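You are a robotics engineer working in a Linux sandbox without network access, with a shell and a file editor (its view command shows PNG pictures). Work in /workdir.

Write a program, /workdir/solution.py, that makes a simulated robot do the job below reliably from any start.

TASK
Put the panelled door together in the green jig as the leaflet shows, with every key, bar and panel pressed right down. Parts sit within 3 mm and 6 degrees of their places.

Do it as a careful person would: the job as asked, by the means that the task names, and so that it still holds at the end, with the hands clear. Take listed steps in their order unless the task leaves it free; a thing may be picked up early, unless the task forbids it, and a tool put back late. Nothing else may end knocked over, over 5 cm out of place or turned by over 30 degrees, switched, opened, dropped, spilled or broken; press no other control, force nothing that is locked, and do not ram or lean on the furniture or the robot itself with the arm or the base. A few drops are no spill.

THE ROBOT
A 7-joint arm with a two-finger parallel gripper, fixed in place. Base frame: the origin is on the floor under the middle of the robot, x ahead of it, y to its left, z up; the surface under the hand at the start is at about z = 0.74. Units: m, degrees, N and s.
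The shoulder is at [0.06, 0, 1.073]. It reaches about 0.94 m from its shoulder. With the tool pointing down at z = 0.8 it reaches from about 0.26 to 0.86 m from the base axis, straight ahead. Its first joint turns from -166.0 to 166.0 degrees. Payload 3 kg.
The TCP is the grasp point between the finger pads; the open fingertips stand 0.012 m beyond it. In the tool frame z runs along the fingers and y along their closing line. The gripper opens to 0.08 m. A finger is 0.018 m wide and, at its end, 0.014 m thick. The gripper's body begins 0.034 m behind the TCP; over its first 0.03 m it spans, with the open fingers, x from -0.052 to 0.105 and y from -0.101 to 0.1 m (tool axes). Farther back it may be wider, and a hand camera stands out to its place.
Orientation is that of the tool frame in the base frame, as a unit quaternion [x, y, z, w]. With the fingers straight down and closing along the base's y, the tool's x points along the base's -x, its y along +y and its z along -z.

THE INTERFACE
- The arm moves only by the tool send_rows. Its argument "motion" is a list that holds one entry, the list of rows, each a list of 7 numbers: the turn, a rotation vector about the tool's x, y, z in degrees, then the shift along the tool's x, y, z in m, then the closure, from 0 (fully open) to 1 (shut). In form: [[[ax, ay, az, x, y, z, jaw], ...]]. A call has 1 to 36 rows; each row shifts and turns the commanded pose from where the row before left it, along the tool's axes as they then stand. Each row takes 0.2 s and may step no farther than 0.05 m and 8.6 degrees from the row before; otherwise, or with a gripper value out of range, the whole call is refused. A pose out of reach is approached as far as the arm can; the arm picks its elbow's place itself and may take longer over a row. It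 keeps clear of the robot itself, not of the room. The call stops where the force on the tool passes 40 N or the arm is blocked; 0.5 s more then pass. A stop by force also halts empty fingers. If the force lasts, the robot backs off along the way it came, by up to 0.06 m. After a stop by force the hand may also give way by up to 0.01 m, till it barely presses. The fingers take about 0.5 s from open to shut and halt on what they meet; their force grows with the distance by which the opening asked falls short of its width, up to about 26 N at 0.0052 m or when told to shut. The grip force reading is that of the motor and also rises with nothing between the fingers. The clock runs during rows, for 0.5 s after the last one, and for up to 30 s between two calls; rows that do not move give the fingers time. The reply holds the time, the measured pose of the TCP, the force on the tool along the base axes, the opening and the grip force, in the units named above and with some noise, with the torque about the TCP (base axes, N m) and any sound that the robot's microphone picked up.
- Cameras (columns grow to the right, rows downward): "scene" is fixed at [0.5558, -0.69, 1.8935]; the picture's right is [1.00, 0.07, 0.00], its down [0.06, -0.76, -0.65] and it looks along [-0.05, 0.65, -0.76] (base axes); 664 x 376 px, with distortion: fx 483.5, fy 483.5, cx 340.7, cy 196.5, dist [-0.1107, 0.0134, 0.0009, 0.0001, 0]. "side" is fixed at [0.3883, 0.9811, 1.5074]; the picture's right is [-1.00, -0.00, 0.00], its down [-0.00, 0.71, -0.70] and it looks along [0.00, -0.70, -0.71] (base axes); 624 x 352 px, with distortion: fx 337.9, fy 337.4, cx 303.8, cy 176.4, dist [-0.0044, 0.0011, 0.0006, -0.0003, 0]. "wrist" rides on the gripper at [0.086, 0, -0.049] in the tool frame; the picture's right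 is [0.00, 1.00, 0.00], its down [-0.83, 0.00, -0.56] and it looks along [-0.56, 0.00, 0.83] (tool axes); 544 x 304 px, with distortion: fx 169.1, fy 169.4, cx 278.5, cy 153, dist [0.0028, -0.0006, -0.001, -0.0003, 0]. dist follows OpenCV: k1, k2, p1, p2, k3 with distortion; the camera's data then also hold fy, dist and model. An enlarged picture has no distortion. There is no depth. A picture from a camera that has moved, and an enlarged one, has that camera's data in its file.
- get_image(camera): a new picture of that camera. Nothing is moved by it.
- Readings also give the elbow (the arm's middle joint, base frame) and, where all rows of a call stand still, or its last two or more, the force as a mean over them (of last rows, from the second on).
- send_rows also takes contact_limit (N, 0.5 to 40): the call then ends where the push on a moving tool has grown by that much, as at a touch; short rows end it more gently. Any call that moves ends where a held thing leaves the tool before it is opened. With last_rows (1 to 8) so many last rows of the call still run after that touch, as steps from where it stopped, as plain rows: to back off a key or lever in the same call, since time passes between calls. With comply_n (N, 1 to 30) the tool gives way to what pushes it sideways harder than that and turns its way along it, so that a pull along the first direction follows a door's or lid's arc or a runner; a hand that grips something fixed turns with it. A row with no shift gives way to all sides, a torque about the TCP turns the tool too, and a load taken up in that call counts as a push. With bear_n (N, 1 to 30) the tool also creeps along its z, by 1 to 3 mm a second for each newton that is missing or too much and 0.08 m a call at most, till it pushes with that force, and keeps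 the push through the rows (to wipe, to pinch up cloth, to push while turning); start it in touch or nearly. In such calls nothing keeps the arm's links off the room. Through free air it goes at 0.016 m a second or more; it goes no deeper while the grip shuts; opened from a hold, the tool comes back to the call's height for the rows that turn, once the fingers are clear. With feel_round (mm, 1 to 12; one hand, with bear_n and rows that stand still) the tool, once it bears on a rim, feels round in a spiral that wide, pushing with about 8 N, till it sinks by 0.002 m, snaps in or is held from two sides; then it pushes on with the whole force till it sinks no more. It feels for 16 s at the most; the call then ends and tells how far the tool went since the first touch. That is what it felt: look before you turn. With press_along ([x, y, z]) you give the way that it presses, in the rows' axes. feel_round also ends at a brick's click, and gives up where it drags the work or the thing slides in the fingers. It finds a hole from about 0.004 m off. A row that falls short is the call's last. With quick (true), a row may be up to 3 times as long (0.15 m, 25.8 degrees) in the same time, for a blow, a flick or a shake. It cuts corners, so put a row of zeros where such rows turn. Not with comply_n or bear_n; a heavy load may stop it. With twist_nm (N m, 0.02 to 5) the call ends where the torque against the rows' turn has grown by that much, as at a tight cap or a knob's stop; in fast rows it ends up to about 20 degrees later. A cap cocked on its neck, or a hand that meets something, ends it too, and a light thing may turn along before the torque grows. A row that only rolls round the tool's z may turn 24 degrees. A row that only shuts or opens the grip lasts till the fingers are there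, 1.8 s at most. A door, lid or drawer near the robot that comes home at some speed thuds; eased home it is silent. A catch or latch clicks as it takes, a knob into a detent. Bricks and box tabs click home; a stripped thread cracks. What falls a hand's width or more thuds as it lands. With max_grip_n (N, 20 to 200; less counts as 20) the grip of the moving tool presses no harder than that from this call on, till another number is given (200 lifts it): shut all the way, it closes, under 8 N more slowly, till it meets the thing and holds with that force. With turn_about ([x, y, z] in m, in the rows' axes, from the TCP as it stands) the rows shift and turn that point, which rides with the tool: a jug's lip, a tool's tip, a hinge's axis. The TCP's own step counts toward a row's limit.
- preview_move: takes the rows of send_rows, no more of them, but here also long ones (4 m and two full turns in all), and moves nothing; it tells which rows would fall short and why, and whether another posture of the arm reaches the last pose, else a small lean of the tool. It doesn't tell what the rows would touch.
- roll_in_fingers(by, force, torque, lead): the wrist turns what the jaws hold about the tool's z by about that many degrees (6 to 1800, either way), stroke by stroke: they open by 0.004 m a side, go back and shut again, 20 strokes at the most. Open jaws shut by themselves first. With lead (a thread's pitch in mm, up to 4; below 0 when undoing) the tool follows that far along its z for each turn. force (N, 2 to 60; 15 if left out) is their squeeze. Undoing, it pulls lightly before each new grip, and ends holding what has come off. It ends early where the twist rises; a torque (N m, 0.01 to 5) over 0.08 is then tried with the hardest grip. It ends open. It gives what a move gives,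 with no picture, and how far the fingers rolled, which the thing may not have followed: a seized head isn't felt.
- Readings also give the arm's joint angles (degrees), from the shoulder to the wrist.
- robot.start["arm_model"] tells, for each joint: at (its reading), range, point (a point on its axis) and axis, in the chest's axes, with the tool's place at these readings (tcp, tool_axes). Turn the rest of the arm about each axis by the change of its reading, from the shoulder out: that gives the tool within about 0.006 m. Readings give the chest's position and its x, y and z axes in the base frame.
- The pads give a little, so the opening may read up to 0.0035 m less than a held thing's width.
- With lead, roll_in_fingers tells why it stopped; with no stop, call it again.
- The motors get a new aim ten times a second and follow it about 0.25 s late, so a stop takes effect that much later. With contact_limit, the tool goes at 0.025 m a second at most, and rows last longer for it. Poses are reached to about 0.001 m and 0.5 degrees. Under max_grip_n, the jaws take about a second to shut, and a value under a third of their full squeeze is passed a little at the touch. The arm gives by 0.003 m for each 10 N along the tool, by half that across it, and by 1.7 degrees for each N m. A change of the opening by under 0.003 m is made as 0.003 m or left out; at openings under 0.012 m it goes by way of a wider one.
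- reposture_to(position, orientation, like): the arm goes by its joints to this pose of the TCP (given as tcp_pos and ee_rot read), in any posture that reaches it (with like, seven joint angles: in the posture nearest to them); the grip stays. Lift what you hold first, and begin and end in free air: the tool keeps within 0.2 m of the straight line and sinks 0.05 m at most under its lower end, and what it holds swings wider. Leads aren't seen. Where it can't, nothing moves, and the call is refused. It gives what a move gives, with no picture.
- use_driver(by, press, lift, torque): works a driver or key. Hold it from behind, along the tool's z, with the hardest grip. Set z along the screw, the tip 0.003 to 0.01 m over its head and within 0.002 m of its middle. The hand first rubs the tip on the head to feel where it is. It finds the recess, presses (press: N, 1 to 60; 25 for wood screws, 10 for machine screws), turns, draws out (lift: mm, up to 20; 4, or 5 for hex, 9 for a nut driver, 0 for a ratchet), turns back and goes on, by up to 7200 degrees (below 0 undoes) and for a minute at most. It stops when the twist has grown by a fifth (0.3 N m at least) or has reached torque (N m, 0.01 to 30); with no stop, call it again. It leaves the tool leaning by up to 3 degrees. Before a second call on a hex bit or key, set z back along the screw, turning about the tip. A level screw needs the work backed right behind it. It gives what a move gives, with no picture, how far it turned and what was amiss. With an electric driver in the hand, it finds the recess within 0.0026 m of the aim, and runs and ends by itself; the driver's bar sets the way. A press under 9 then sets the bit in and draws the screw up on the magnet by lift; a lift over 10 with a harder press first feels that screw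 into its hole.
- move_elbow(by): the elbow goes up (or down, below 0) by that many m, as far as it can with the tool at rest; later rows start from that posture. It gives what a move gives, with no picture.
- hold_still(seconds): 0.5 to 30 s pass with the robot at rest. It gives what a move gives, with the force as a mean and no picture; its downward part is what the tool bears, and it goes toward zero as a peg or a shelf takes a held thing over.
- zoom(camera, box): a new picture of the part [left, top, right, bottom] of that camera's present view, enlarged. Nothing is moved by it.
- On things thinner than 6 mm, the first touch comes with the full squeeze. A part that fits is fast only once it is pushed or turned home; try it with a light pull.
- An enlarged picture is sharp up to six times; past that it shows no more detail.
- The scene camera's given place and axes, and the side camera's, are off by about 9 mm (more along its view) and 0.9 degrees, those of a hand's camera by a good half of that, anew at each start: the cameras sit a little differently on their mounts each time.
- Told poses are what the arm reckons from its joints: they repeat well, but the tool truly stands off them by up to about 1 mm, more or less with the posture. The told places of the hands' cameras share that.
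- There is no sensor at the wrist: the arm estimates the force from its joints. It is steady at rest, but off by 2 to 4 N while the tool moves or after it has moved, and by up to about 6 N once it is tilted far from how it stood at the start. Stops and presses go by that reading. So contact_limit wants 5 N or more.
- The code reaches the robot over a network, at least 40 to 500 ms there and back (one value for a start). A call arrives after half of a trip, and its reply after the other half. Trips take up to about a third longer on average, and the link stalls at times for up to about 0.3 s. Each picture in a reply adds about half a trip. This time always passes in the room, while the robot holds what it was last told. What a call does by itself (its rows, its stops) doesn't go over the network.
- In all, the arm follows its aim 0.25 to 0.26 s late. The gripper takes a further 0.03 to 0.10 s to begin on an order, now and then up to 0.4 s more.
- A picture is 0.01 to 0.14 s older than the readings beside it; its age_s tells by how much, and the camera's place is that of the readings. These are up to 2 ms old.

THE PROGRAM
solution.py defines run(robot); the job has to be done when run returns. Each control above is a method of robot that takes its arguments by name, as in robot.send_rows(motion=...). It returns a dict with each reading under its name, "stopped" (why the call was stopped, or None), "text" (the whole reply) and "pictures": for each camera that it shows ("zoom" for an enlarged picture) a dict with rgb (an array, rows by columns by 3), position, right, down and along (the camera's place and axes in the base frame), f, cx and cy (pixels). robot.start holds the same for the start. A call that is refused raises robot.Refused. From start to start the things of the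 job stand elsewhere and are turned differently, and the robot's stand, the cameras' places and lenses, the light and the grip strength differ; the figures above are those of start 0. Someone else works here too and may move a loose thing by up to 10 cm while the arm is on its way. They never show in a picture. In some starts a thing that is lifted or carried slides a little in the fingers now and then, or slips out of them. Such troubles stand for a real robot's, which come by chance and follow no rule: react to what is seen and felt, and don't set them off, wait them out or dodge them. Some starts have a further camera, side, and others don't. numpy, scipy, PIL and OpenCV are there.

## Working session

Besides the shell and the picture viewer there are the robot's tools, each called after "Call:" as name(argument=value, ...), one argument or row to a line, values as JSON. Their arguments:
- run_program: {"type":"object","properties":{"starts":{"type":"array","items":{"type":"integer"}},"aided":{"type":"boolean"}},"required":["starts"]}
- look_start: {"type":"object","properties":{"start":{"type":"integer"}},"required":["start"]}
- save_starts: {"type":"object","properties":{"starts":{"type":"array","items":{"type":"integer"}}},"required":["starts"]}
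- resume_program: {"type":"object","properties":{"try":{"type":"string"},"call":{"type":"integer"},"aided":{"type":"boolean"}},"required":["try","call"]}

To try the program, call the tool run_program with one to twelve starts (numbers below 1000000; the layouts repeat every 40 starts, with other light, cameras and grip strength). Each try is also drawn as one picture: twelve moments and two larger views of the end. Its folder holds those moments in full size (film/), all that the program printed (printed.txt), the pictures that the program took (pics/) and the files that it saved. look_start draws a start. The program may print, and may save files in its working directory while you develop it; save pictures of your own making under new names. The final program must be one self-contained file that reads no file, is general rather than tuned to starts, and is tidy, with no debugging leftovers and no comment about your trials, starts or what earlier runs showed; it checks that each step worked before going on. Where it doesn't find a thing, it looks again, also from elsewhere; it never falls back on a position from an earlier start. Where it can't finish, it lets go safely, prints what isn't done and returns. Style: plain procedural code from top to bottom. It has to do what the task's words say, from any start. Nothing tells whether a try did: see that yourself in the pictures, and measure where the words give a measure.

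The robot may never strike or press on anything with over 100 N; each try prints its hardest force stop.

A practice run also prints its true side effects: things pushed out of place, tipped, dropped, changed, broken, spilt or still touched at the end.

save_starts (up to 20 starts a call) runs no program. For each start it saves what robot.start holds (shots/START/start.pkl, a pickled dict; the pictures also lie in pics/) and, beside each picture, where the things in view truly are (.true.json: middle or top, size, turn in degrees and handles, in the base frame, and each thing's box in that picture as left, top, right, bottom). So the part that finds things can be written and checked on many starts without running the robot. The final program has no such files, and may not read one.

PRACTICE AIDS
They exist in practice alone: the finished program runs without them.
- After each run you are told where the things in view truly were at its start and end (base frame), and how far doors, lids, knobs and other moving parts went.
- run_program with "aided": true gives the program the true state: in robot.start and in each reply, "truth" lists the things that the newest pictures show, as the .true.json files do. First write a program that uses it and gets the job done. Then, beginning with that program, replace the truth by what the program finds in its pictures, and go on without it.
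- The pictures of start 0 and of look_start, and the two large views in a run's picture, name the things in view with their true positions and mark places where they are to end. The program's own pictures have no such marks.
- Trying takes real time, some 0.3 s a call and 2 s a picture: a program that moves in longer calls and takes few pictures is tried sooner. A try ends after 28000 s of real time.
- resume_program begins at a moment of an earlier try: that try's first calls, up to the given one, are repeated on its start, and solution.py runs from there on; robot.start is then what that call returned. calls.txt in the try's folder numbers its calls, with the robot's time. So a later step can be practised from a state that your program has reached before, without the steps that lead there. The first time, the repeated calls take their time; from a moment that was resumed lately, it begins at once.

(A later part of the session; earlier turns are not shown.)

```bash
cd /workdir && ls && wc -l src/*.py && cat build.sh && cat src/00_head.py src/10_geom.py src/20_models.py
```

```text
build.sh
dev
pics
resume.sh
runs
shots
solution.py
src
start0
   49 src/00_head.py
  162 src/10_geom.py
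   41 src/20_models.py
  134 src/30_arm.py
  235 src/40_vision.py
   74 src/45_travel.py
  113 src/50_jig.py
  236 src/60_find.py
  161 src/65_plan.py
  327 src/70_handle.py
   82 src/90_run.py
 1614 total
#!/bin/bash
cd /workdir
if [ "$1" = final ]; then cat src/*.py | grep -v '#dev$' > solution.py; else cat src/*.py $1 dev/tail_dbg.py > solution.py; fi
python -c "import ast;ast.parse(open('solution.py').read())"; wc -l solution.py
"""Puts the panelled door together in the green jig.

Lengths are in mm and angles in degrees. Poses are 4 x 4 matrices in the base frame.
A part's frame lies in the middle of its underside, x along its length.
The jig's frame lies in the middle of its green face, x along it and y away from the robot.
"""
import itertools

import cv2
import numpy as np
from scipy.optimize import least_squares
from scipy.spatial import cKDTree
from scipy.spatial.transform import Rotation

TABLE_HEIGHT, MAT_HEIGHT, JIG_HEIGHT = 740, 748, 754   # first guesses; the pictures refine them

CLEAR_HEIGHT = 792                                       # over everything that lies on the table

# symmetry: the turn after which a part looks the same; tint: weights on log red, green and blue that bring out
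# its wood; face: the height of its widest face; glimpse: the least agreement of edges and contrast of colour in a
# wide view; sure: the least agreement in close views; grips: x, y and heading of the hand on it; tips: how high
# over its underside the fingertips go; width: between the fingers; entry: how far it sinks into its seat; short:
# how far short of that it is let go; push: how hard it is then pressed down, in N,
# after a first light press, which is all that a panel's narrow ledges bear.
MAPLE, OAK, WALNUT = (1, 0, 0), (0.3, 1, -1), (3, -3, 0)
MEMBER = dict(count=2, symmetry=360, tint=MAPLE, face=18, glimpse=(0.45, 0.2), sure=0.55, tips=7, width=36, short=-1, push=22)
BAR = dict(symmetry=180, tint=MAPLE, glimpse=(0.25, 0.25), sure=0.5, width=12, entry=13, short=9, push=22)
PANEL = dict(symmetry=90, face=4, glimpse=(0.45, 0.4), sure=0.45, grips=[(0, 0, 0), (0, 0, 90)], tips=12.5, width=34, entry=13,
             short=4, push=8)
KIT = {'stile': dict(MEMBER, entry=9.5, grips=[(x, -2, 0) for x in (0, 14, -14, 60, -60)]),
       'rail': dict(MEMBER, entry=18, grips=[(x, -2, 0) for x in (15, -15, 35, -35)]),
       'key': dict(count=4, symmetry=180, tint=WALNUT, face=14, glimpse=(0, 0.4), sure=0.45, grips=[(0, 0, 90)], tips=14.5,
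                   width=24, entry=13, short=-1, push=22),
       'middle bar': dict(BAR, count=1, face=17, tips=7, rolls=(0, 107, -107, 180), grips=[(x, 0, 0) for x in (0, 15, -15, 60, -60)]),
       'cross bar': dict(BAR, count=2, face=12, tips=2.5, rolls=(0, 30, 60, 90), grips=[(x, 0, 0) for x in (19, -19, 40, -40)]),
       'oak panel': dict(PANEL, count=2, tint=OAK),
       'walnut panel': dict(PANEL, count=4, tint=WALNUT)}

# The leaflet's steps: each part with its place and heading in the jig.
STEPS = ([('stile', (0, 84, 0), 180), ('stile', (0, -84, 0), 0), ('rail', (121, 0, 0), 90), ('rail', (-121, 0, 0), -90)]
         + [('key', (122 * x, 85 * y, 5), -45 * x * y) for y in (1, -1) for x in (1, -1)]
         + [('middle bar', (0, 0, 0), 0), ('cross bar', (-37, 0, 5), 90), ('cross bar', (37, 0, 5), 90)]
         + [('oak panel', (0, y, 5), 0) for y in (37, -37)]
         + [('walnut panel', (x, y, 5), 0) for x in (-74, 74) for y in (37, -37)])

arm = {}     # the robot and its latest readings
world = {}   # what is known of the jig and the parts


# ---------------------------------------------------------------- poses (4 x 4, lengths in mm)

def pose(at=(0, 0, 0), yaw=0.0):
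    T = turn((0, 0, yaw))
    T[:3, 3] = at
    return T


def turn(degrees):
    T = np.eye(4)
    T[:3, :3] = Rotation.from_rotvec(degrees, degrees=True).as_matrix()
    return T


def inv(T):
    return np.linalg.inv(T)


def apply(T, points):
    return np.asarray(points, float) @ T[:3, :3].T + T[:3, 3]


def twist(v):
    """The pose of a shift (mm) and a rotation vector (degrees)."""
    return pose(v[:3]) @ turn(v[3:])


def untwist(T):
    return np.r_[T[:3, 3], Rotation.from_matrix(T[:3, :3]).as_rotvec(degrees=True)]


def yaw_of(T):
    return np.degrees(np.arctan2(T[1, 0], T[0, 0]))


def lean_of(T):
    return np.degrees(np.arccos(np.clip(T[2, 2], -1, 1)))


def unit(v):
    return v / (np.linalg.norm(v, axis=-1, keepdims=True) + 1e-12)


# ---------------------------------------------------------------- solids made of convex pieces

def plane(normal, point):
    n = unit(np.array(normal, float))
    return np.r_[n, -n @ point]


def prism(outline, z0, z1, bevel=0.0, rise=None, foot=0.0):
    """Planes round a convex, anticlockwise outline; the top rim may be bevelled and the foot chamfered."""
    rise = bevel if rise is None else rise
    planes = [plane((0, 0, -1), (0, 0, z0)), plane((0, 0, 1), (0, 0, z1))]
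    for a, b in zip(outline, outline[1:] + outline[:1]):
        n = unit(np.array([b[1] - a[1], a[0] - b[0]], float))
        planes.append(plane((*n, 0), (*a, 0)))
        if bevel:
            planes.append(plane((*(n * rise), bevel), (*a, z1 - rise)))
        if foot:
            planes.append(plane((*n, -1), (*a, z0 + foot)))
    return np.array(planes)


def block(x0, x1, y0, y1, z0, z1, bevel=0.0, rise=None, foot=0.0):
    (x0, x1), (y0, y1) = sorted((x0, x1)), sorted((y0, y1))
    return prism([(x0, y0), (x1, y0), (x1, y1), (x0, y1)], z0, z1, bevel, rise, foot)


def piece_edges(planes):
    """Ends of the edges of a convex piece."""
    i, j = np.triu_indices(len(planes), 1)
    along = np.cross(planes[i, :3], planes[j, :3])
    crossing = np.linalg.norm(along, axis=1) > 1e-3
    i, j, along = i[crossing], j[crossing], unit(along[crossing])
    foot = np.linalg.solve(np.stack([planes[i, :3], planes[j, :3], along], 1),
                           np.stack([-planes[i, 3], -planes[j, 3], 0 * i], 1)[..., None])[..., 0]
    lo, hi = clip_lines(foot @ planes[:, :3].T + planes[:, 3] - 1e-6, along @ planes[:, :3].T)
    real = hi - lo > 0.05
    return (foot + lo[:, None] * along)[real], (foot + hi[:, None] * along)[real]


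def clip_lines(offset, slope):
    """The stretch of each line on which offset + t * slope < 0 for all planes (last axis)."""
    slope = np.where(np.abs(slope) < 1e-9, 1e-12, slope)
    t = -offset / slope
    return np.where(slope < 0, t, -1e6).max(-1), np.where(slope > 0, t, 1e6).min(-1)


def cut(pieces, hole):
    """The convex pieces that are left when a convex hole is taken out."""
    left = []
    for piece in pieces:
        if not has_volume(np.vstack([piece, hole])):
            left.append(piece)
            continue
        for k in range(len(hole)):
            rest = np.vstack([piece, hole[:k], -hole[k:k + 1]])
            if has_volume(rest):
                left.append(rest)
    return left


def has_volume(planes):
    return len(piece_edges(planes + (0, 0, 0, 0.02))[0]) >= 6


def distance(model, points):
    """About how far points lie outside a model; below zero within it."""
    planes = model['planes']
    heights = points.reshape(-1, 3) @ planes[..., :3].reshape(-1, 3).T + planes[..., 3].ravel()
    return heights.reshape(*points.shape[:-1], *planes.shape[:2]).max(-1).min(-1)


def inside(model, points, margin=0.0):
    return distance(model, points) < margin


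def solid(pieces, spacing=2.0):
    """A model: planes and corners of its pieces, and points with directions along its true edges."""
    corners = [np.unique(np.vstack(piece_edges(p)).round(3), axis=0) for p in pieces]
    pieces = [np.unique(p[(np.abs(c @ p[:, :3].T + p[:, 3]) < 0.01).sum(0) >= 3].round(9), axis=0)
              for p, c in zip(pieces, corners)]
    most = max(len(p) for p in pieces)
    model = {'planes': np.array([np.vstack([p] + [p[:1]] * (most - len(p))) for p in pieces]),
             'corners': corners, 'spacing': spacing}
    ring = np.radians(np.arange(2.1, 360, 10))[:, None]
    points, ways = [], []
    for piece in pieces:
        for a, b in zip(*piece_edges(piece)):
            count = int(round(np.linalg.norm(b - a) / spacing))
            along = unit(b - a)
            u = unit(np.cross(along, (0.3, 0.5, 0.8)))
            spots = a + (b - a) * (np.arange(count)[:, None] + 0.5) / max(count, 1)
            filled = inside(model, spots[:, None] + 0.1 * (np.cos(ring) * u + np.sin(ring) * np.cross(along, u))).sum(1)
            for spot in spots[(filled != len(ring) // 2) & (filled != len(ring))]:
                points.append(spot)
                ways.append(along)
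    points, ways = np.array(points), np.array(ways)
    twins = [j for i, j in cKDTree(points).query_pairs(0.3 * spacing)
             if np.linalg.norm(np.cross(points[j] - points[i], ways[i])) < 0.05 and abs(ways[i] @ ways[j]) > 0.999]
    model['points'], model['ways'] = np.delete(points, twins, 0), np.delete(ways, twins, 0)
    model['low'], model['high'] = np.vstack(corners).min(0), np.vstack(corners).max(0)
    lattice = np.stack(np.meshgrid(*[np.arange(a + 2, b, max(5, spacing)) for a, b in zip(model['low'], model['high'])]), -1).reshape(-1, 3)
    model['core'] = lattice[inside(model, lattice)]
    return model


def hidden(points, eye, bodies):
    """Which points the bodies, pairs of model and pose, hide from the eye."""
    result = np.zeros(len(points), bool)
    for model, T in bodies:
        start, end = apply(inv(T), points), apply(inv(T), eye)
        way = unit(end - start)
        lo, hi = clip_lines(np.hstack([model['low'] - start, start - model['high']]), np.hstack([-way, way]))
        near = np.flatnonzero(~result & (hi > np.maximum(lo, 0)))
        normals = model['planes'][..., :3]
        lo, hi = clip_lines(np.einsum('nc,kmc->nkm', start[near], normals) + model['planes'][..., 3] + 0.01,
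                            np.einsum('nc,kmc->nkm', way[near], normals))
        result[near] = (hi > np.maximum(lo, 0) + 0.02).any(1)
    return result


# ---------------------------------------------------------------- the kit

def frame_member(length, notches):
    """A mitred stile or rail. Its outer edge is at -y; the ledge and the notches are at +y."""
    h = length / 2
    pieces = [prism([(-h, -20), (h, -20), (h - 40, 20), (40 - h, 20)], 0, 5, foot=0.8),
              prism([(-h, -20), (h, -20), (h - 36, 16), (36 - h, 16)], 5, 18)]
    for x in notches:
        pieces = cut(pieces, block(x - 6.5, x + 6.5, 8.5, 30, 5, 30))
    for s in (1, -1):
        mouth = pose((s * (h - 19), -1, 0), -90 - 45 * s)
        outline = apply(mouth, [(-2, -4, 0), (12.5, -7.6, 0), (12.5, 7.6, 0), (-2, 4, 0)])
        pieces = cut(pieces, prism([tuple(p[:2]) for p in outline], 5, 30))
    return pieces


def kit_models():
    jig = [block(-160, 160, -123, 123, -12, 0)]
    for sx, sy in itertools.product((1, -1), repeat=2):
        jig += [block(sx * 96, sx * 157.4, sy * 104.4, sy * 120.4, 0, 9.1, 1.5),
                block(sx * 141.4, sx * 157.4, sy * 59, sy * 120.4, 0, 9.1, 1.5),
                block(sx * 70.6, sx * 100.6, sy * 33.5, sy * 63.5, 0, 4.2, 1.3)]
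    middle = [block(-112, 112, -5.9, 5.9, 5, 18), block(-100.4, 100.4, -9.9, 9.9, 0, 5, foot=0.8)]
    for x in (-37, 37):
        middle = cut(middle, block(x - 6.5, x + 6.5, -9, 9, 11.3, 30))
    key = [prism([(0, -4 * s), (12 * s, -7 * s), (12 * s, 7 * s), (0, 4 * s)], 0, 25, 1.0, foot=1.0)[:-2] for s in (1, -1)]
    panel = [block(-30.6, 30.6, -30.6, 30.6, 0, 8, 13.6, 3, 1.0), block(-17, 17, -17, 17, 8, 20, 1.5)]
    finger = [block(-9.5, 9.5, -0.5, 14, -10, 12), block(-11, 11, 1, 28, -45, -10)]
    return {'jig': solid(jig, 3.0),
            'leaflet': solid([block(-211, 211, 0, 300, -4.1, 0)], 6.0),
            'finger': solid(finger),
            'hand': solid([block(-52, 105, -101, 101, -64, -34), block(-60, 105, -101, 101, -200, -64)], 15.0),
            'stile': solid(frame_member(282, (-37, 37))),
            'rail': solid(frame_member(208, (0,))),
            'key': solid(key, 1.0),
            'middle bar': solid(middle),
            'cross bar': solid(cut([block(-75.2, 75.2, -5.8, 5.8, 0, 13.1, foot=0.7)], block(-6.5, 6.5, -9, 9, -5, 6.6))),
            'oak panel': solid(panel),
            'walnut panel': solid(panel)}
```

```bash
cd /workdir && cat src/30_arm.py src/45_travel.py src/90_run.py
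```

```text
# ---------------------------------------------------------------- the arm

def note(reply):
    """Keeps the readings of a reply."""
    T = np.eye(4)
    T[:3, :3] = Rotation.from_quat(reply['ee_rot']).as_matrix()
    T[:3, 3] = np.array(reply['tcp_pos']) * 1000
    arm.update(tool=T, joints=np.array(reply['joint angles']), opening=reply['opening'] * 1000,
               force=np.array(reply['contact_force']), stopped=reply['stopped'])
    arm['text'] = reply['text']  #dev
    if arm['load'] and arm['opening'] < arm['width'] - 5:
        dbg('LOST', arm['load'][0], (inv(world['jig']) @ arm['tool'] @ arm['load'][1])[:3, 3])  #dev
        unload()


def unload():
    """Notes where the held part has left the fingers."""
    arm['left'], arm['load'] = arm['tool'] @ arm['load'][1], None


def hand(at, yaw, tilt=0.0):
    """The tool pointing down, with its camera looking along yaw; a tilt makes it look more steeply."""
    return pose(at, yaw) @ turn((0, 180 + tilt, 0))


def forward(joints):
    """The tool's pose and its Jacobian (per radian) at these joint angles."""
    model = arm['model']
    turns = Rotation.from_rotvec(model['axis'] * (joints - model['at'])[:, None], degrees=True).as_matrix()
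    R, t, axes, points = np.eye(3), model['chest'], [], []
    for Q, axis, point in zip(turns, model['axis'], model['point']):
        axes.append(R @ axis)
        points.append(R @ point + t)
        R, t = R @ Q, t + R @ (point - Q @ point)
    T = np.eye(4)
    T[:3, :3], T[:3, 3] = R @ model['tool_axes'], R @ model['tcp'] + t
    return T, np.hstack([np.cross(axes, T[:3, 3] - points), axes]).T


def solve_joints(T, joints, fixed):
    """Joint angles near these, with one of them kept fixed, that give a tool pose; None if there are none."""
    free, scale = np.arange(7) != fixed, np.array([1, 1, 1, 300, 300, 300])
    for _ in range(25):
        now, jacobian = forward(joints)
        error = scale * np.r_[T[:3, 3] - now[:3, 3], Rotation.from_matrix(T[:3, :3] @ now[:3, :3].T).as_rotvec()]
        if np.linalg.norm(error) < 0.3:
            return joints
        J = jacobian[:, free] * scale[:, None]
        step = np.degrees(np.linalg.solve(J.T @ J + 30 * np.eye(6), J.T @ error))
        joints[free] += step * min(1, 25 / np.abs(step).max())
    return None


def posture(T):
    """Joint angles that reach a tool pose, or None. The elbow is upright; only for near poses may the forearm roll."""
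    bearing, (low, high) = bearing_of(T[:3, 3]), arm['model']['range'].T
    roll = bearing - np.degrees(np.arctan2(-T[0, 1], T[1, 1]))
    seeds = [((0, 15, 0, 115, 0, 55, 0), 2)]
    if np.linalg.norm(T[:2, 3] - 200 * T[:2, 2] - arm['model']['shoulder']) < 350:
        seeds += [((-0.15 * a, 20, 0.25 * a, 155, a, -14, -0.9 * a), 4) for a in (145, -145, 155, -155, 125, -125)]
    for seed, fixed in seeds:
        joints = np.array(seed, float)
        joints[0] += bearing
        joints[6] = (joints[6] + roll + 225) % 360 - 225
        joints = solve_joints(T, joints, fixed)
        if joints is not None and (joints > low + 4).all() and (joints < high - 4).all() and joints[3] > 33:
            return joints
    return None


def bearing_of(point):
    """The heading from the shoulder to a point."""
    return np.degrees(np.arctan2(*(point[:2] - arm['model']['shoulder'])[::-1]))


def rows_between(start, end, step):
    """Rows that take the tool along a straight line."""
    move = untwist(inv(start) @ end)
    count = int(max(1, np.ceil(np.linalg.norm(move[:3]) / step), np.ceil(np.linalg.norm(move[3:]) / 6)))
    return [[*(move[3:] / count), *(turn(-move[3:] * k / count)[:3, :3] @ move[:3] / count / 1000), arm['jaw']]
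            for k in range(count)]


def send(rows, **options):
    for first in range(0, len(rows), 36):
        motion = [[[float(v) for v in row] for row in rows[first:first + 36]]]
        note(arm['robot'].send_rows(motion=motion, **options))
        if arm['stopped']:
            break


def still(count):
    return [[0, 0, 0, 0, 0, 0, arm['jaw']]] * count


def move(T, step=25.0, rest=0):
    """Takes the tool straight to a pose and rests for some rows; tells whether it got there."""
    send(rows_between(arm['aim'], T, step) + still(rest))
    arrived = not arm['stopped'] and np.linalg.norm(arm['tool'][:3, 3] - T[:3, 3]) < 3
    arm['aim'] = T if arrived else arm['tool']
    return arrived


def jaws(opening):
    arm['jaw'] = 1 - opening / 80
    send(still(1))


def swing(T, joints, splits=2):
    """Takes the arm by its joints to a pose, in shorter swings if need be; tells whether it got there."""
    try:
        note(arm['robot'].reposture_to(position=(T[:3, 3] / 1000).tolist(), like=joints.tolist(),
                                       orientation=Rotation.from_matrix(T[:3, :3]).as_quat().tolist()))
    except arm['robot'].Refused:
        halfway = (arm['joints'] + joints) / 2
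        return splits > 0 and swing(forward(halfway)[0], halfway, splits - 1) and swing(T, joints, splits - 1)
    arrived = not arm['stopped'] and np.linalg.norm(arm['tool'][:3, 3] - T[:3, 3]) < 3
    arm['aim'] = T if arrived else arm['tool']
    return arrived


def wake(robot):
    start = robot.start
    model = start['arm_model']
    arm.update(robot=robot, jaw=0.0, load=None, width=0.0, offset=np.zeros(3), model={
        'at': np.array(model['at']), 'range': np.array(model['range']), 'axis': unit(np.array(model['axis'])),
        'point': np.array(model['point']) * 1000, 'tcp': np.array(model['tcp']) * 1000,
        'tool_axes': np.array(model['tool_axes']).T, 'chest': np.array(start['chest position']) * 1000})
    arm['model']['shoulder'] = (arm['model']['chest'] + arm['model']['point'][0])[:2]
    note(start)
    arm['aim'] = arm['tool']
    arm['mount'] = arm['told mount'] = inv(arm['tool']) @ told_pose(start['pictures']['wrist'])



# ---------------------------------------------------------------- moving about

def swept_points(tool, opening=None, load=None):
    """Points on the hand, its fingers and what it holds."""
    bodies = [(world['models']['hand'], tool)] + fingers_at(tool, arm['opening'] if opening is None else opening)
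    if load:
        bodies.append((world['models'][load[0]], tool @ load[1]))
    return np.vstack([apply(T, np.vstack([model['points'][::3]] + model['corners'])) for model, T in bodies])


def off_leaflet(points, margin):
    x, y, z = apply(inv(world['leaflet']), points).T
    return not ((np.abs(x) < 211 + margin) & (y < 300 + margin) & (z < margin)).any()


def raised(T, extra=0.0):
    """The pose lifted till the hand and its load are over everything on the table."""
    lowest = swept_points(T, load=arm['load'])[:, 2].min()
    return pose((0, 0, max(0.0, CLEAR_HEIGHT + extra - lowest))) @ T


def free_way(postures):
    """Whether the arm can go by its joints from each posture to the next, clear of the parts and the leaflet."""
    for a, b in zip(postures, postures[1:]):
        for share in np.linspace(0, 1, 3 + int(np.abs(b - a).max() / 5))[1:]:
            points = swept_points(forward(a + share * (b - a))[0], load=arm['load'])
            if points[:, 2].min() < CLEAR_HEIGHT - 6 or not off_leaflet(points, 6):
                return False
    return True


def ways_to(end):
    """The stops (pose and posture) of some ways to a pose: direct, in an arch, and round the leaflet."""
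    last, front = (end, posture(end)), end.copy()
    yield [last]
    arch = (arm['joints'] + last[1]) / 2 - (0, 10, 0, 0, 0, 0, 0)
    yield [(forward(arch)[0], arch), last]
    front[:2, 3] = apply(world['jig'], (0, -50, 0))[:2]
    if posture(front) is not None:
        yield [(front, posture(front)), last]


def travel(T):
    """Takes the tool up, across and down to a pose; tells whether it got there."""
    for extra in (0, 12, 30, 70):
        start, end = raised(arm['aim'], extra), raised(T, extra)
        if posture(end) is None:
            continue
        if start[2, 3] > arm['aim'][2, 3] + 1 and not move(start, 12) and arm['stopped']:
            return False
        for stops in ways_to(end):
            if free_way([arm['joints']] + [joints for _, joints in stops]):
                return all(swing(*stop) for stop in stops) and (end[2, 3] < T[2, 3] + 0.5 or move(T, 10))
    return False


def viewpoint(target, away, heading, slant):
    """The tool pose at which the camera has the target in the clear part of its picture, slant off the vertical."""
    tool = hand((0, 0, 0), heading)
    sight = apply(arm['mount'], unit(np.array([0, -0.2, 1])) * away) - arm['mount'][:3, 3]
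    tool = hand((0, 0, 0), heading, np.degrees(np.arctan2(-sight[0], sight[2])) - slant)
    return pose(target - apply(tool, arm['mount'][:3, 3] + sight)) @ tool


def view_of(target, points, stands, most=4.0):
    """A view from the first of the stands (distance, heading, slant) that the arm can take, or None."""
    for stand in stands:
        T = viewpoint(np.array(target), *stand)
        joints = posture(T)
        if joints is not None and abs(joints[2]) < 1 and np.allclose(raised(T), T) and travel(T):
            return take('wrist', points, most)
    return None


# ---------------------------------------------------------------- the job

def fetch_and_fit(step):
    """One round of work on a step: moves a part into its seat, or nearer to that; tells whether it is in."""
    dbg_snap()  #dev
    name, seat = STEPS[step][0], pose(*STEPS[step][1:])
    found = locate(name)
    if found is None:
        return False
    (T, views), others = found, placed_parts() + world['loose']
    S = min((seat @ pose(yaw=yaw) for yaw in range(0, 360, KIT[name]['symmetry'])),
            key=lambda S: np.abs(box_of(name, T) - box_of(name, world['jig'] @ S)).max())
    if not (entered(name, T, world['jig'] @ S) and press(name, S)):
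        path = plan_rolling(name, T, others)
        if path:
            roll(path)
            world['loose'].insert(0, (name, T))
            return False
        fitting = plan_fitting(name, T, seat, others)
        plan = fitting or plan_tipping(name, T, others) or plan_shifting(name, T, seat, others)
        dbg('plan', 'fit' if fitting else 'shift' if plan else None, plan and untwist(plan[0]), plan and plan[1:3])  #dev
        if plan is None:
            way = plan_sliding(name, T, seat, others)
            if way is not None and slide(name, T, way):
                world['loose'].insert(0, (name, pose(way) @ T))
            else:
                world['absent'].append((name, T))
            world['wary'] = 0
            return False
        grip, width, play, S = plan
        if not pick_up(name, T, views, grip, width, play, others):
            survey(name, T[:3, 3])
            return False
        if not fitting:
            put_down(S)
        if not (fitting and put_in(name, S) and press(name, S)):
            if arm['load']:
                put_aside(others)
            world['loose'].insert(0, (name, settled(name, levelled(name, arm['left']))))
            return False
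    world['placed'][step] = (name, S)
    press_again(check_door())
    return True


def press_again(steps):
    """Presses the parts of these steps once more; one that isn't down counts as loose again."""
    for step in sorted(steps):
        name, seat = world['placed'][step]
        if not press(name, seat) and not press(name, seat):
            world['loose'].insert(0, (name, world['jig'] @ seat))
            del world['placed'][step]


def steps_left():
    return [step for step in range(len(STEPS)) if step not in world['placed']]


def assemble():
    """Goes through the leaflet's steps till all parts are in and down, or till one has had too many rounds."""
    rounds = np.zeros(len(STEPS))
    while steps_left() and rounds.max() < 14:
        step = steps_left()[0]
        if not rounds[step]: dbg('=====', step, STEPS[step][0])  #dev
        rounds[step] += 1
        if fetch_and_fit(step) and not steps_left():
            dbg('=====', 17, 'final')  #dev
            press_again(world['placed'])


def run(robot):
    wake(robot)
    world.update(models=kit_models(), placed={}, loose=[], absent=[], spots=[], touches=[], wary=0)
    if not find_jig():
        print('Not done: the jig was not found, so no part is in it.')
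        return
    assemble()
    if steps_left():
        print('Not done:', ', '.join(STEPS[step][0] for step in steps_left()))
    move(raised(arm['aim'], 80))
```

```bash
cd /workdir && cat src/60_find.py src/65_plan.py
```

```text
# ---------------------------------------------------------------- finding the loose parts

def placed_parts():
    return [('jig', world['jig'])] + [(name, world['jig'] @ seat) for name, seat in world['placed'].values()]


def fixed_parts():
    return placed_parts() + [('leaflet', world['leaflet'])]


def tint(view, name):
    """A picture in which the part's wood is brighter than table and mats."""
    return np.log(cv2.GaussianBlur(view['image'], (0, 0), 0.8) + 8) @ np.float32(KIT[name]['tint'])


def table_area(view, ground):
    """Which points of a plan view lie within the blue table top."""
    pixels = project(view, ground)
    r, g, b = np.log(sample(cv2.blur(view['image'], (5, 5)), pixels) + 8).transpose(2, 0, 1)
    seen = in_picture(view, pixels, 2)
    cool = cv2.erode(np.uint8(seen & (r - b < min(np.percentile((r - b)[seen], 10) + 0.15, 0.15))), np.ones((3, 3)))
    area = np.zeros(seen.shape, np.uint8)
    if cool.any():
        cv2.fillConvexPoly(area, cv2.convexHull(cv2.findNonZero(cool)), 1)
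    return seen & (cv2.dilate(area, np.ones((5, 5))) > 0)


def plan_view(view, name, ground):
    """A plan in which a part's wood is bright, unless it belongs to the jig or to a part in it."""
    plan, eye = sample(tint(view, name), project(view, ground)), view['eye'][:3, 3]
    layers = [(-1, placed_parts()[:1]), (1, placed_parts()[:1])]
    layers += [(1, [(n, T) for n, T in placed_parts()[1:] if KIT[n]['tint'] == wood]) for wood in (MAPLE, OAK, WALNUT)]
    shows = np.zeros(plan.shape, int)
    for number, (height, parts) in enumerate(layers, 1):
        behind = eye + (ground - eye) * (world['jig'][2, 3] + height - eye[2]) / (ground[0, 0, 2] - eye[2])
        shows.flat[hidden(behind.reshape(-1, 3), eye, bodies_of(parts))] = number
    for number in np.unique(shows):
        plan[shows == number] -= np.median(plan[shows == number])
    return plan


def candidates(view, name, middle, loose):
    """Level poses at which a view's colours suggest a part, on the table or on the door, best first, with their contrast."""
    model, step, eye = world['models'][name], 2.0, view['eye'][:3, 3]
    height = KIT[name]['face']
    ground = grid(pose((*middle[:2], MAT_HEIGHT + height)), 320, step)
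    local = grid(np.eye(4), step * (model['high'][0] // step + 12), step, height - 0.1)
    body = inside(model, local)
    ring = cv2.dilate(np.uint8(body), np.ones((9, 9))) - cv2.dilate(np.uint8(body), np.ones((3, 3)))
    yaws = range(0, KIT[name]['symmetry'], int(np.clip(300 / model['high'][0], 2, 15)))
    score, yaws = best_matches(plan_view(view, name, ground), np.float32(body / body.sum() - ring / ring.sum()), yaws)
    peaks = (score == cv2.dilate(score, np.ones((7, 7)))) & (score > 0.2) & table_area(view, ground)
    spots, score, yaws = ground[peaks], score[peaks], yaws[peaks]
    free = ~hidden(spots, eye, bodies_of(loose + [('leaflet', world['leaflet'])]) + view['fingers'])
    for k in sorted(np.flatnonzero(free), key=lambda k: -score[k]):
        T = pose(spots[k] - (0, 0, height), yaws[k])
        rise = settled(name, lowered(T, -30))[2, 3] - MAT_HEIGHT
        yield pose((eye - spots[k]) * rise / (eye - spots[k])[2]) @ T, score[k]


def overlaps(name, T, parts):
    core = apply(T, world['models'][name]['core'])
    return any(inside(m, apply(inv(S), core)).mean() > 0.15 for m, S in bodies_of(parts)
               if np.linalg.norm(S[:3, 3] - T[:3, 3]) < m['high'][0] + world['models'][name]['high'][0] + 50)


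def mistaken(views, name, T, agreed, others):
    """Whether the shorter part of the same build, laid against either end, explains the views much better."""
    shorter = {'stile': 'rail', 'middle bar': 'cross bar'}.get(name)
    if shorter is None:
        return False
    length, _, height = world['models'][name]['high'] - world['models'][shorter]['high']
    return any(fit(views, shorter, T @ pose((x, 0, height)), (2, 1, 1, 1, 1, 1), others)[1] > agreed + 0.22
               for x in (length, -length))


def parts_in(view, names, middle):
    """The loose parts of these kinds that a wide view shows."""
    found = []
    for name in names:
        missing = KIT[name]['count'] - sum(n == name for n, _ in placed_parts())
        known, tried, rated = fixed_parts() + found, [(n, T) for n, T in world['absent'] if n == name], []
        for T, contrast in candidates(view, name, middle, found) if missing else []:
            if len(rated) > missing + 3:
                break
            if overlaps(name, T, known + tried):
                continue
            agreed = 1.0
            if name != 'key':
                turns = (0, 180) if KIT[name]['symmetry'] == 360 else (0,)
                spread = (10 + 0.16 * world['models'][name]['high'][0], 7, 0, 0, 0, 3)
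                starts = [search([view], name, T @ pose(yaw=a), spread, step=1.3) for a in turns]
                T, agreed = max((fit([view], name, S, (3, 3, 3, 3, 2, 3), bodies_of(known), reaches=(3, 2)) for S in starts),
                                key=lambda f: f[1])
            tried.append((name, T))
            rated.append((agreed, contrast, T))
        rated.sort(key=lambda r: -r[0] * r[1])
        if rated: dbg('rated', name, ' '.join('%.2f/%.2f' % r[:2] for r in rated))  #dev
        for agreed, contrast, T in rated:
            if (missing and np.greater((agreed, contrast), KIT[name]['glimpse']).all()
                    and not overlaps(name, T, fixed_parts() + found) and not mistaken([view], name, T, agreed, bodies_of(known))):
                found.append((name, T))
                missing -= 1
    return found


def survey(name, near=None):
    """Looks over the table, from one place after another, till a part of this kind shows; first round a point, if given."""
    left = name in ('stile', 'rail', 'key')
    side, kinds = (-1, list(KIT)[:3]) if left else (1, list(KIT)[3:])
    spots = [(360 * side, -10), (450 * side, 70), (280 * side, -110), (0, 0), (-360 * side, -10)]
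    for middle in [near] * (near is not None) + [apply(world['jig'], (x, y, 0)) for x, y in spots]:
        heading = bearing_of(middle)
        view = view_of(middle, grid(pose(middle, yaw_of(world['jig'])), 210, 420).reshape(-1, 3),
                       itertools.product((430, 390), (heading, heading + 180), (5, 15, 25, 35)))
        if view:
            found = parts_in(view, kinds, middle)
            dbg_draw(view, found)  #dev
            found.sort(key=lambda part: np.linalg.norm(part[1][:2, 3] - (0 if near is None else near[:2])))
            world['loose'] = found + [(n, T) for n, T in world['loose'] if n not in kinds]
            if any(n == name for n, _ in found):
                return
    world['absent'] = []


def settled(name, T):
    """Where a part that is let go in this pose comes to rest, unless it topples."""
    points, below = world['models'][name]['points'], bodies_of(placed_parts())
    while apply(T, points)[:, 2].min() > MAT_HEIGHT + 1 and not any(
            inside(model, apply(inv(S) @ T, points), -1).any() for model, S in below):
        T = lowered(T, 2)
    return T


def about_centre(name, T, degrees):
    """A pose turned about the part's centre, by a rotation vector in its own frame."""
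    centre = centre_of(name, np.eye(4))
    return T @ pose(centre) @ turn(degrees) @ pose(-centre)


def notch_found(views, T):
    """A cross bar's pose, rolled by quarter turns till its notch lies where the views show a gap in its faces."""
    normals = np.repeat([(0, 0, 1), (0, 1, 0), (0, 0, -1), (0, -1, 0)], 4, 0)
    ring = normals * (0, 5.8, 6.5) + np.cross(normals, (1, 0, 0)) * np.tile((-4, -2, 2, 4), 4)[:, None]
    frame, gaps = T @ pose((0, 0, 6.5)), np.zeros(len(ring))
    lines = apply(frame, ring[:, None] + np.outer(range(-16, 17), (1, 0, 0)))
    for view in views:
        colours = np.log(sample(cv2.blur(view['image'], (2, 2)), project(view, lines)) + 8)
        plain = np.linspace(colours[:, :5].mean(1), colours[:, -5:].mean(1), colours.shape[1], axis=1)
        uneven = np.sort(np.linalg.norm(colours - plain, axis=2))[:, -3]
        facing = normals @ unit(apply(inv(frame), view['eye'][:3, 3]))
        gaps += np.maximum(facing - 0.25, 0) * np.clip(uneven / 0.13 - 1, -1, 1)
    roll = min((0, 90, 180, 270), key=lambda roll: gaps @ np.sign(apply(turn((-roll, 0, 0)), ring)[:, 2]))
    return about_centre('cross bar', T, (roll, 0, 0))


def best_pose(views, name, guess, others):
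    """The pose near a guess that explains the views best, however the part lies, and how well it does."""
    size = world['models'][name]['high'][0]
    spread = np.array([14, 14, 16, 0, 0, np.clip(400 / size, 4, 15)])
    level = pose(centre_of(name, guess), yaw_of(guess)) @ pose(-centre_of(name, np.eye(4)))
    starts = [[guess], [about_centre(name, level, (roll, 0, 0)) for roll in KIT[name].get('rolls', ())]]
    if name == 'key':
        starts += [[about_centre(name, level @ pose(yaw=yaw), lie) for yaw in range(0, 180, 30)]
                   for lie in ((0, 0, 0), (90, 0, 0), (0, 90, 0))]

    def refined(T, spread, step):
        frame = pose(centre_of(name, T), yaw_of(T))
        T = search(views, name, T, spread, others, frame, step)
        T = search(views, name, T, np.minimum(spread, (2, 2, 2, 5, 60 / size, 60 / size)), others, frame, step / 2)
        T, agreed = fit(views, name, T, (3, 3, 3, 5, 5, 5), others)
        for _ in range(2 * (name == 'cross bar')):
            T, agreed = fit(views, name, notch_found(views, T), (3, 3, 3, 5, 5, 5), others)
        return T, agreed * (corners_of(name, T)[:, 2].min() > TABLE_HEIGHT - 3.5 and not overlaps(name, T, placed_parts()))

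    fits = []
    for group in starts:
        fits = sorted(fits + [refined(T, spread, 6) for T in group], key=lambda f: -f[1])
        if fits[0][1] > 0.66:
            return fits[0]
    leaning = (*spread[:3] / 2, 30, np.clip(1200 / size, 10, 30), spread[5])
    for T in [guess] * (name != 'key') + [T for T, _ in fits[:4]]:
        fits = sorted(fits + [refined(T, leaning, 6)], key=lambda f: -f[1])
        if fits[0][1] > 0.66:
            break
    return fits[0]


def close_views(name, T, turns):
    """Views of a part from near by, from headings that are turned so far off the arm's own."""
    centre = centre_of(name, T)
    away = 130 + 0.7 * world['models'][name]['high'][0]
    views = [view_of(centre, box_of(name, T, 24),
                     itertools.product((away, away + 40), bearing_of(centre) + turned * np.array([1, 4, 2.5, 0]), (25, 12, 35, 45, 55)))
             for turned in turns]
    return [view for view in views if view]


def examine(name, guess, others):
    """The exact pose of a part that lies near the guess, and the views that show it; None if it isn't there."""
    top = None if upright(guess) else guess[:3, 2]
    for turns in ((-35, 35), (50, -20)):
        views = close_views(name, guess, turns)
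        if not views:
            return None
        T, agreed = best_pose(views, name, guess, bodies_of(others))
        dbg('examine', name, T[:3, 3], lean_of(T), agreed, 'moved', np.linalg.norm(centre_of(name, T) - centre_of(name, guess)))  #dev
        for view in views: dbg_draw(view, [(name, T)])  #dev
        if agreed < 0.3 or agreed > KIT[name]['sure'] + 0.12 and np.linalg.norm(centre_of(name, T) - centre_of(name, guess)) < 8:
            break
        guess = T
    if name == 'key' and world['spots'] and not upright(T):
        # A key's two ends look alike; one that has toppled off the mat lies with its top outward.
        top = unit(centre_of(name, T) - np.mean(world['spots'], 0)) if top is None else top
        T = T if T[:3, 2] @ (top + (0, 0, 2)) > 0 else about_centre(name, T, (180, 0, 0))
    return (T, views) if agreed > KIT[name]['sure'] and not mistaken(views, name, T, agreed, bodies_of(others)) else None


def locate(name):
    """Finds a loose part of a kind and takes it off the list; gives its exact pose and close views of it, or None."""
    near = None
    for _ in range(4):
        if not any(n == name for n, _ in world['loose']):
            survey(name, near)
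        part = next((p for p in world['loose'] if p[0] == name), None)
        if part is None:
            return None
        world['loose'] = [p for p in world['loose'] if p is not part]
        found = examine(*part, placed_parts() + world['loose'])
        if found:
            return found
        world['absent'] += [part] * (near is not None)
        near, world['loose'] = np.r_[part[1][:2, 3], MAT_HEIGHT], []
    return None


# ---------------------------------------------------------------- choosing grips

def lowered(T, by):
    return pose((0, 0, -by)) @ T


def corners_of(name, T):
    return apply(T, np.vstack(world['models'][name]['corners']))


def levelled(name, T, axis=2):
    """A part's pose turned, about its centre, the least way that lays it flat on a face, or a face square to another axis."""
    k = np.abs(T[axis, :3]).argmax()
    hinge = np.cross(np.eye(3)[k] * np.sign(T[axis, k]), T[axis, :3])
    return about_centre(name, T, unit(hinge) * np.degrees(np.arcsin(np.linalg.norm(hinge))))


def upright(T):
    return lean_of(T) < 40


def approach(tool):
    """The steepest way up on which the open fingers slide along what is between them."""
    return unit(np.array([0, 0, 1]) - tool[:3, 1] * tool[2, 1])


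def across(T):
    """The two headings of the hand at which the fingers close along a part's length, the handier one first."""
    return sorted(yaw_of(T) + np.array([90, -90]), key=lambda h: -np.cos(np.radians(h - bearing_of(T[:3, 3]) - 30)))


def room_round(tool, opening, parts):
    """How near the hand and its fingers come to any of the parts."""
    hand_bodies = [(world['models']['hand'], tool)] + fingers_at(tool, opening)
    points = [apply(T, np.vstack([model['points'], model['core']])) for model, T in bodies_of(parts)]
    points = np.vstack(points + [np.zeros((1, 3))])
    points = points[np.linalg.norm(points - tool[:3, 3], axis=1) < 200]
    return min(distance(model, apply(inv(T), points)).min(initial=99) for model, T in hand_bodies)


def can_stand(tool, opening, parts):
    """Whether the arm reaches a pose, with the hand clear of the table, the leaflet and the parts."""
    return (corners_of('hand', tool)[:, 2].min() > MAT_HEIGHT + 2 and off_leaflet(swept_points(tool, opening), 8)
            and posture(tool) is not None and room_round(tool, opening, parts) > 0.3)


def plan_fitting(name, T, seat, others):
    """A grip (the tool in the part's frame) that serves both where the part lies and in its seat.

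    Gives the grip, the width between the fingers, the play beside them and the seat, or None."""
    kit = KIT[name]
    for play in (10, 5) if upright(T) else ():
        plans = []
        for (x, y, heading), flip in itertools.product(kit['grips'], (0, 180)):
            grip = hand((x, y, kit['tips'] + 12), heading + flip)
            if can_stand(T @ grip, kit['width'] + play + world['wary'], others):
                for yaw in range(0, 360, kit['symmetry']):
                    put = world['jig'] @ seat @ pose((0, 0, max(kit['short'], 0)), yaw) @ grip
                    if can_stand(put, kit['width'] + 10, placed_parts()):
                        rolls = posture(T @ grip)[6] + 30, posture(put)[6] + 30
                        cost = np.abs(rolls).max() + 0.3 * np.ptp(rolls) + 9 * abs(x) + x
                        plans.append((cost, grip, kit['width'], play, seat @ pose(yaw=yaw)))
        if plans:
            return min(plans, key=lambda plan: plan[0])[1:]
    return None


def lifting_grips(name, T, tilts):
    """Grips, with their widths, by which a part can be lifted however it lies; tilted ones lean on the side away from the camera."""
    model, kit = world['models'][name], KIT[name]
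    for tilt, along, k, sign in itertools.product(tilts, dict.fromkeys(x for x, _, _ in kit['grips']), range(3), (1, -1)):
        if abs(T[2, k]) < 0.6:
            frame = pose(centre_of(name, T) + along * T[:3, 0])
            frame[:3, 1] = sign * T[:3, k]
            frame[:3, 2] = approach(frame)
            frame[:3, 0] = np.cross(frame[:3, 1], frame[:3, 2])
            x, y, z = apply(inv(frame) @ T, model['points']).T
            tips = max(z.min() + 2.5, z.max() - model['high'][2] + kit['tips'])
            lift = 12 * np.cos(np.radians(tilt)) + 9.5 * np.sin(np.radians(abs(tilt)))
            shift = min(0.7 * x.max(), 9) * (tilt > 30)
            left, right = y[z > tips].min(), y[z > tips].max()
            if right - left < 65:
                yield inv(T) @ frame @ hand((shift, (left + right) / 2, tips + lift), 0, tilt), right - left


def resting_places(name, T, others):
    """Poses of the same lean as T on spots where other parts lay before, and that are free now."""
    spots = sorted(world['spots'], key=lambda spot: abs(np.linalg.norm(spot[:2] - arm['model']['shoulder']) - 540)
                   + 0.2 * np.linalg.norm(spot - T[:3, 3]))
    reach = world['models'][name]['high'][0] + 30
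    for spot in spots:
        if all(distance(model, apply(inv(S), spot + (0, 0, 8))) > reach for model, S in bodies_of(others)):
            for yaw in (0, 45, -45, 90, -90, 135, -135, 180):
                S = pose(yaw=yaw) @ T
                yield pose(spot - (*centre_of(name, S)[:2], corners_of(name, S)[:, 2].min())) @ S


def plan_tipping(name, T, others):
    """A move that stands a fallen key up by a turn of the hand; gives what plan_shifting does."""
    for grip, width in lifting_grips(name, T, (46, 45, 44)) if name == 'key' and not upright(T) else ():
        if (T[2, 2] < -0.7 or grip[2, 2] < -0.4) and can_stand(T @ grip, width + 8 + world['wary'], others):
            for angle in (84, 78, 72):
                for S in resting_places(name, levelled(name, T) @ grip @ turn((0, -angle, 0)) @ inv(grip), others):
                    if can_stand(S @ grip, width + 14, others):
                        return grip, width, 8, S
    return None


def plan_rolling(name, T, others):
    """The poses of the hand, 40 mm open, as a fingertip on the upper edge of an overturned bar rolls it over; or None."""
    if 'bar' not in name or upright(T) or corners_of(name, T)[:, 2].min() > MAT_HEIGHT + 3 or abs(T[2, 0]) > 0.04:
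        return None
    for turned, heading in itertools.product((0, 180), repeat=2):
        frame = pose(centre_of(name, T), yaw_of(T) + turned)
        corners = apply(inv(frame), corners_of(name, T)) * (0, 1, 1)
        pivot, edge = (corners[np.argmax(corners @ (0, 1, weight))] for weight in (-8, 8))
        arc = [pivot + apply(turn((-angle, 0, 0)), edge - pivot - (0, 3.6, 2.2)) for angle in range(0, 71, 10)]
        path = [frame @ hand(tip + (0, -20, 12), heading) for tip in [edge - (0, 3.6, 0), *arc, arc[-1] + (0, 8, 0)]]
        if T[:3, 2] @ frame[:3, 1] < 0.3 and all(can_stand(tool, 40, others) for tool in path[::3]):
            return path
    return None


def handy(name, T, seat, others):
    """Whether a part that lies so can be fitted, or else set upright."""
    return bool(plan_fitting(name, T, seat, others) or plan_tipping(name, T, others) or plan_rolling(name, T, others))


def plan_shifting(name, T, seat, others):
    """A move that lays a part where it is handier.

    Gives the grip, the width between the fingers, the play beside them and the part's next pose, or None."""
    flat = levelled(name, T)
    places = (S for S in itertools.islice(resting_places(name, flat, others), 64) if handy(name, S, seat, others))
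    places = list(itertools.islice(places, 16))
    # A part that can't be gripped square is gripped askew, and turns between the fingers.
    skews = [(T @ pose(yaw=skew), 22) for skew in (10, -10, 20, -20, 30, -30) if 'panel' in name]
    for turned, play in [(T, 8), (T, 4), (flat, 16), (flat, 10)] + skews:
        for grip, width in lifting_grips(name, turned, (0, 15, -15, 25, 35, 41, 46)):
            for S in places if can_stand(turned @ grip, width + play + world['wary'], others) else ():
                if can_stand(S @ grip, width + 14, others):
                    return inv(T) @ turned @ grip, width, play, S
    return None


def plan_sliding(name, T, seat, others):
    """A short way along the table that takes a hemmed-in part to where it can be gripped, or None."""
    points = apply(T, world['models'][name]['points'])

    def gap(way):
        return min(distance(model, apply(inv(S), points + way)).min() for model, S in bodies_of(others))

    for length in (14, 28, 45, 70):
        ways = [apply(pose(yaw=yaw_of(T) + angle), (length, 0, 0)) for angle in range(0, 360, 30)]
        for way in sorted(ways, key=gap, reverse=True):
            if (min(gap(share * way) for share in np.linspace(0.1, 1, 6)) > min(gap(0) - 0.5, 3)
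                    and handy(name, pose(way - 6 * unit(way)) @ T, seat, others)):
                return way
    return None
```

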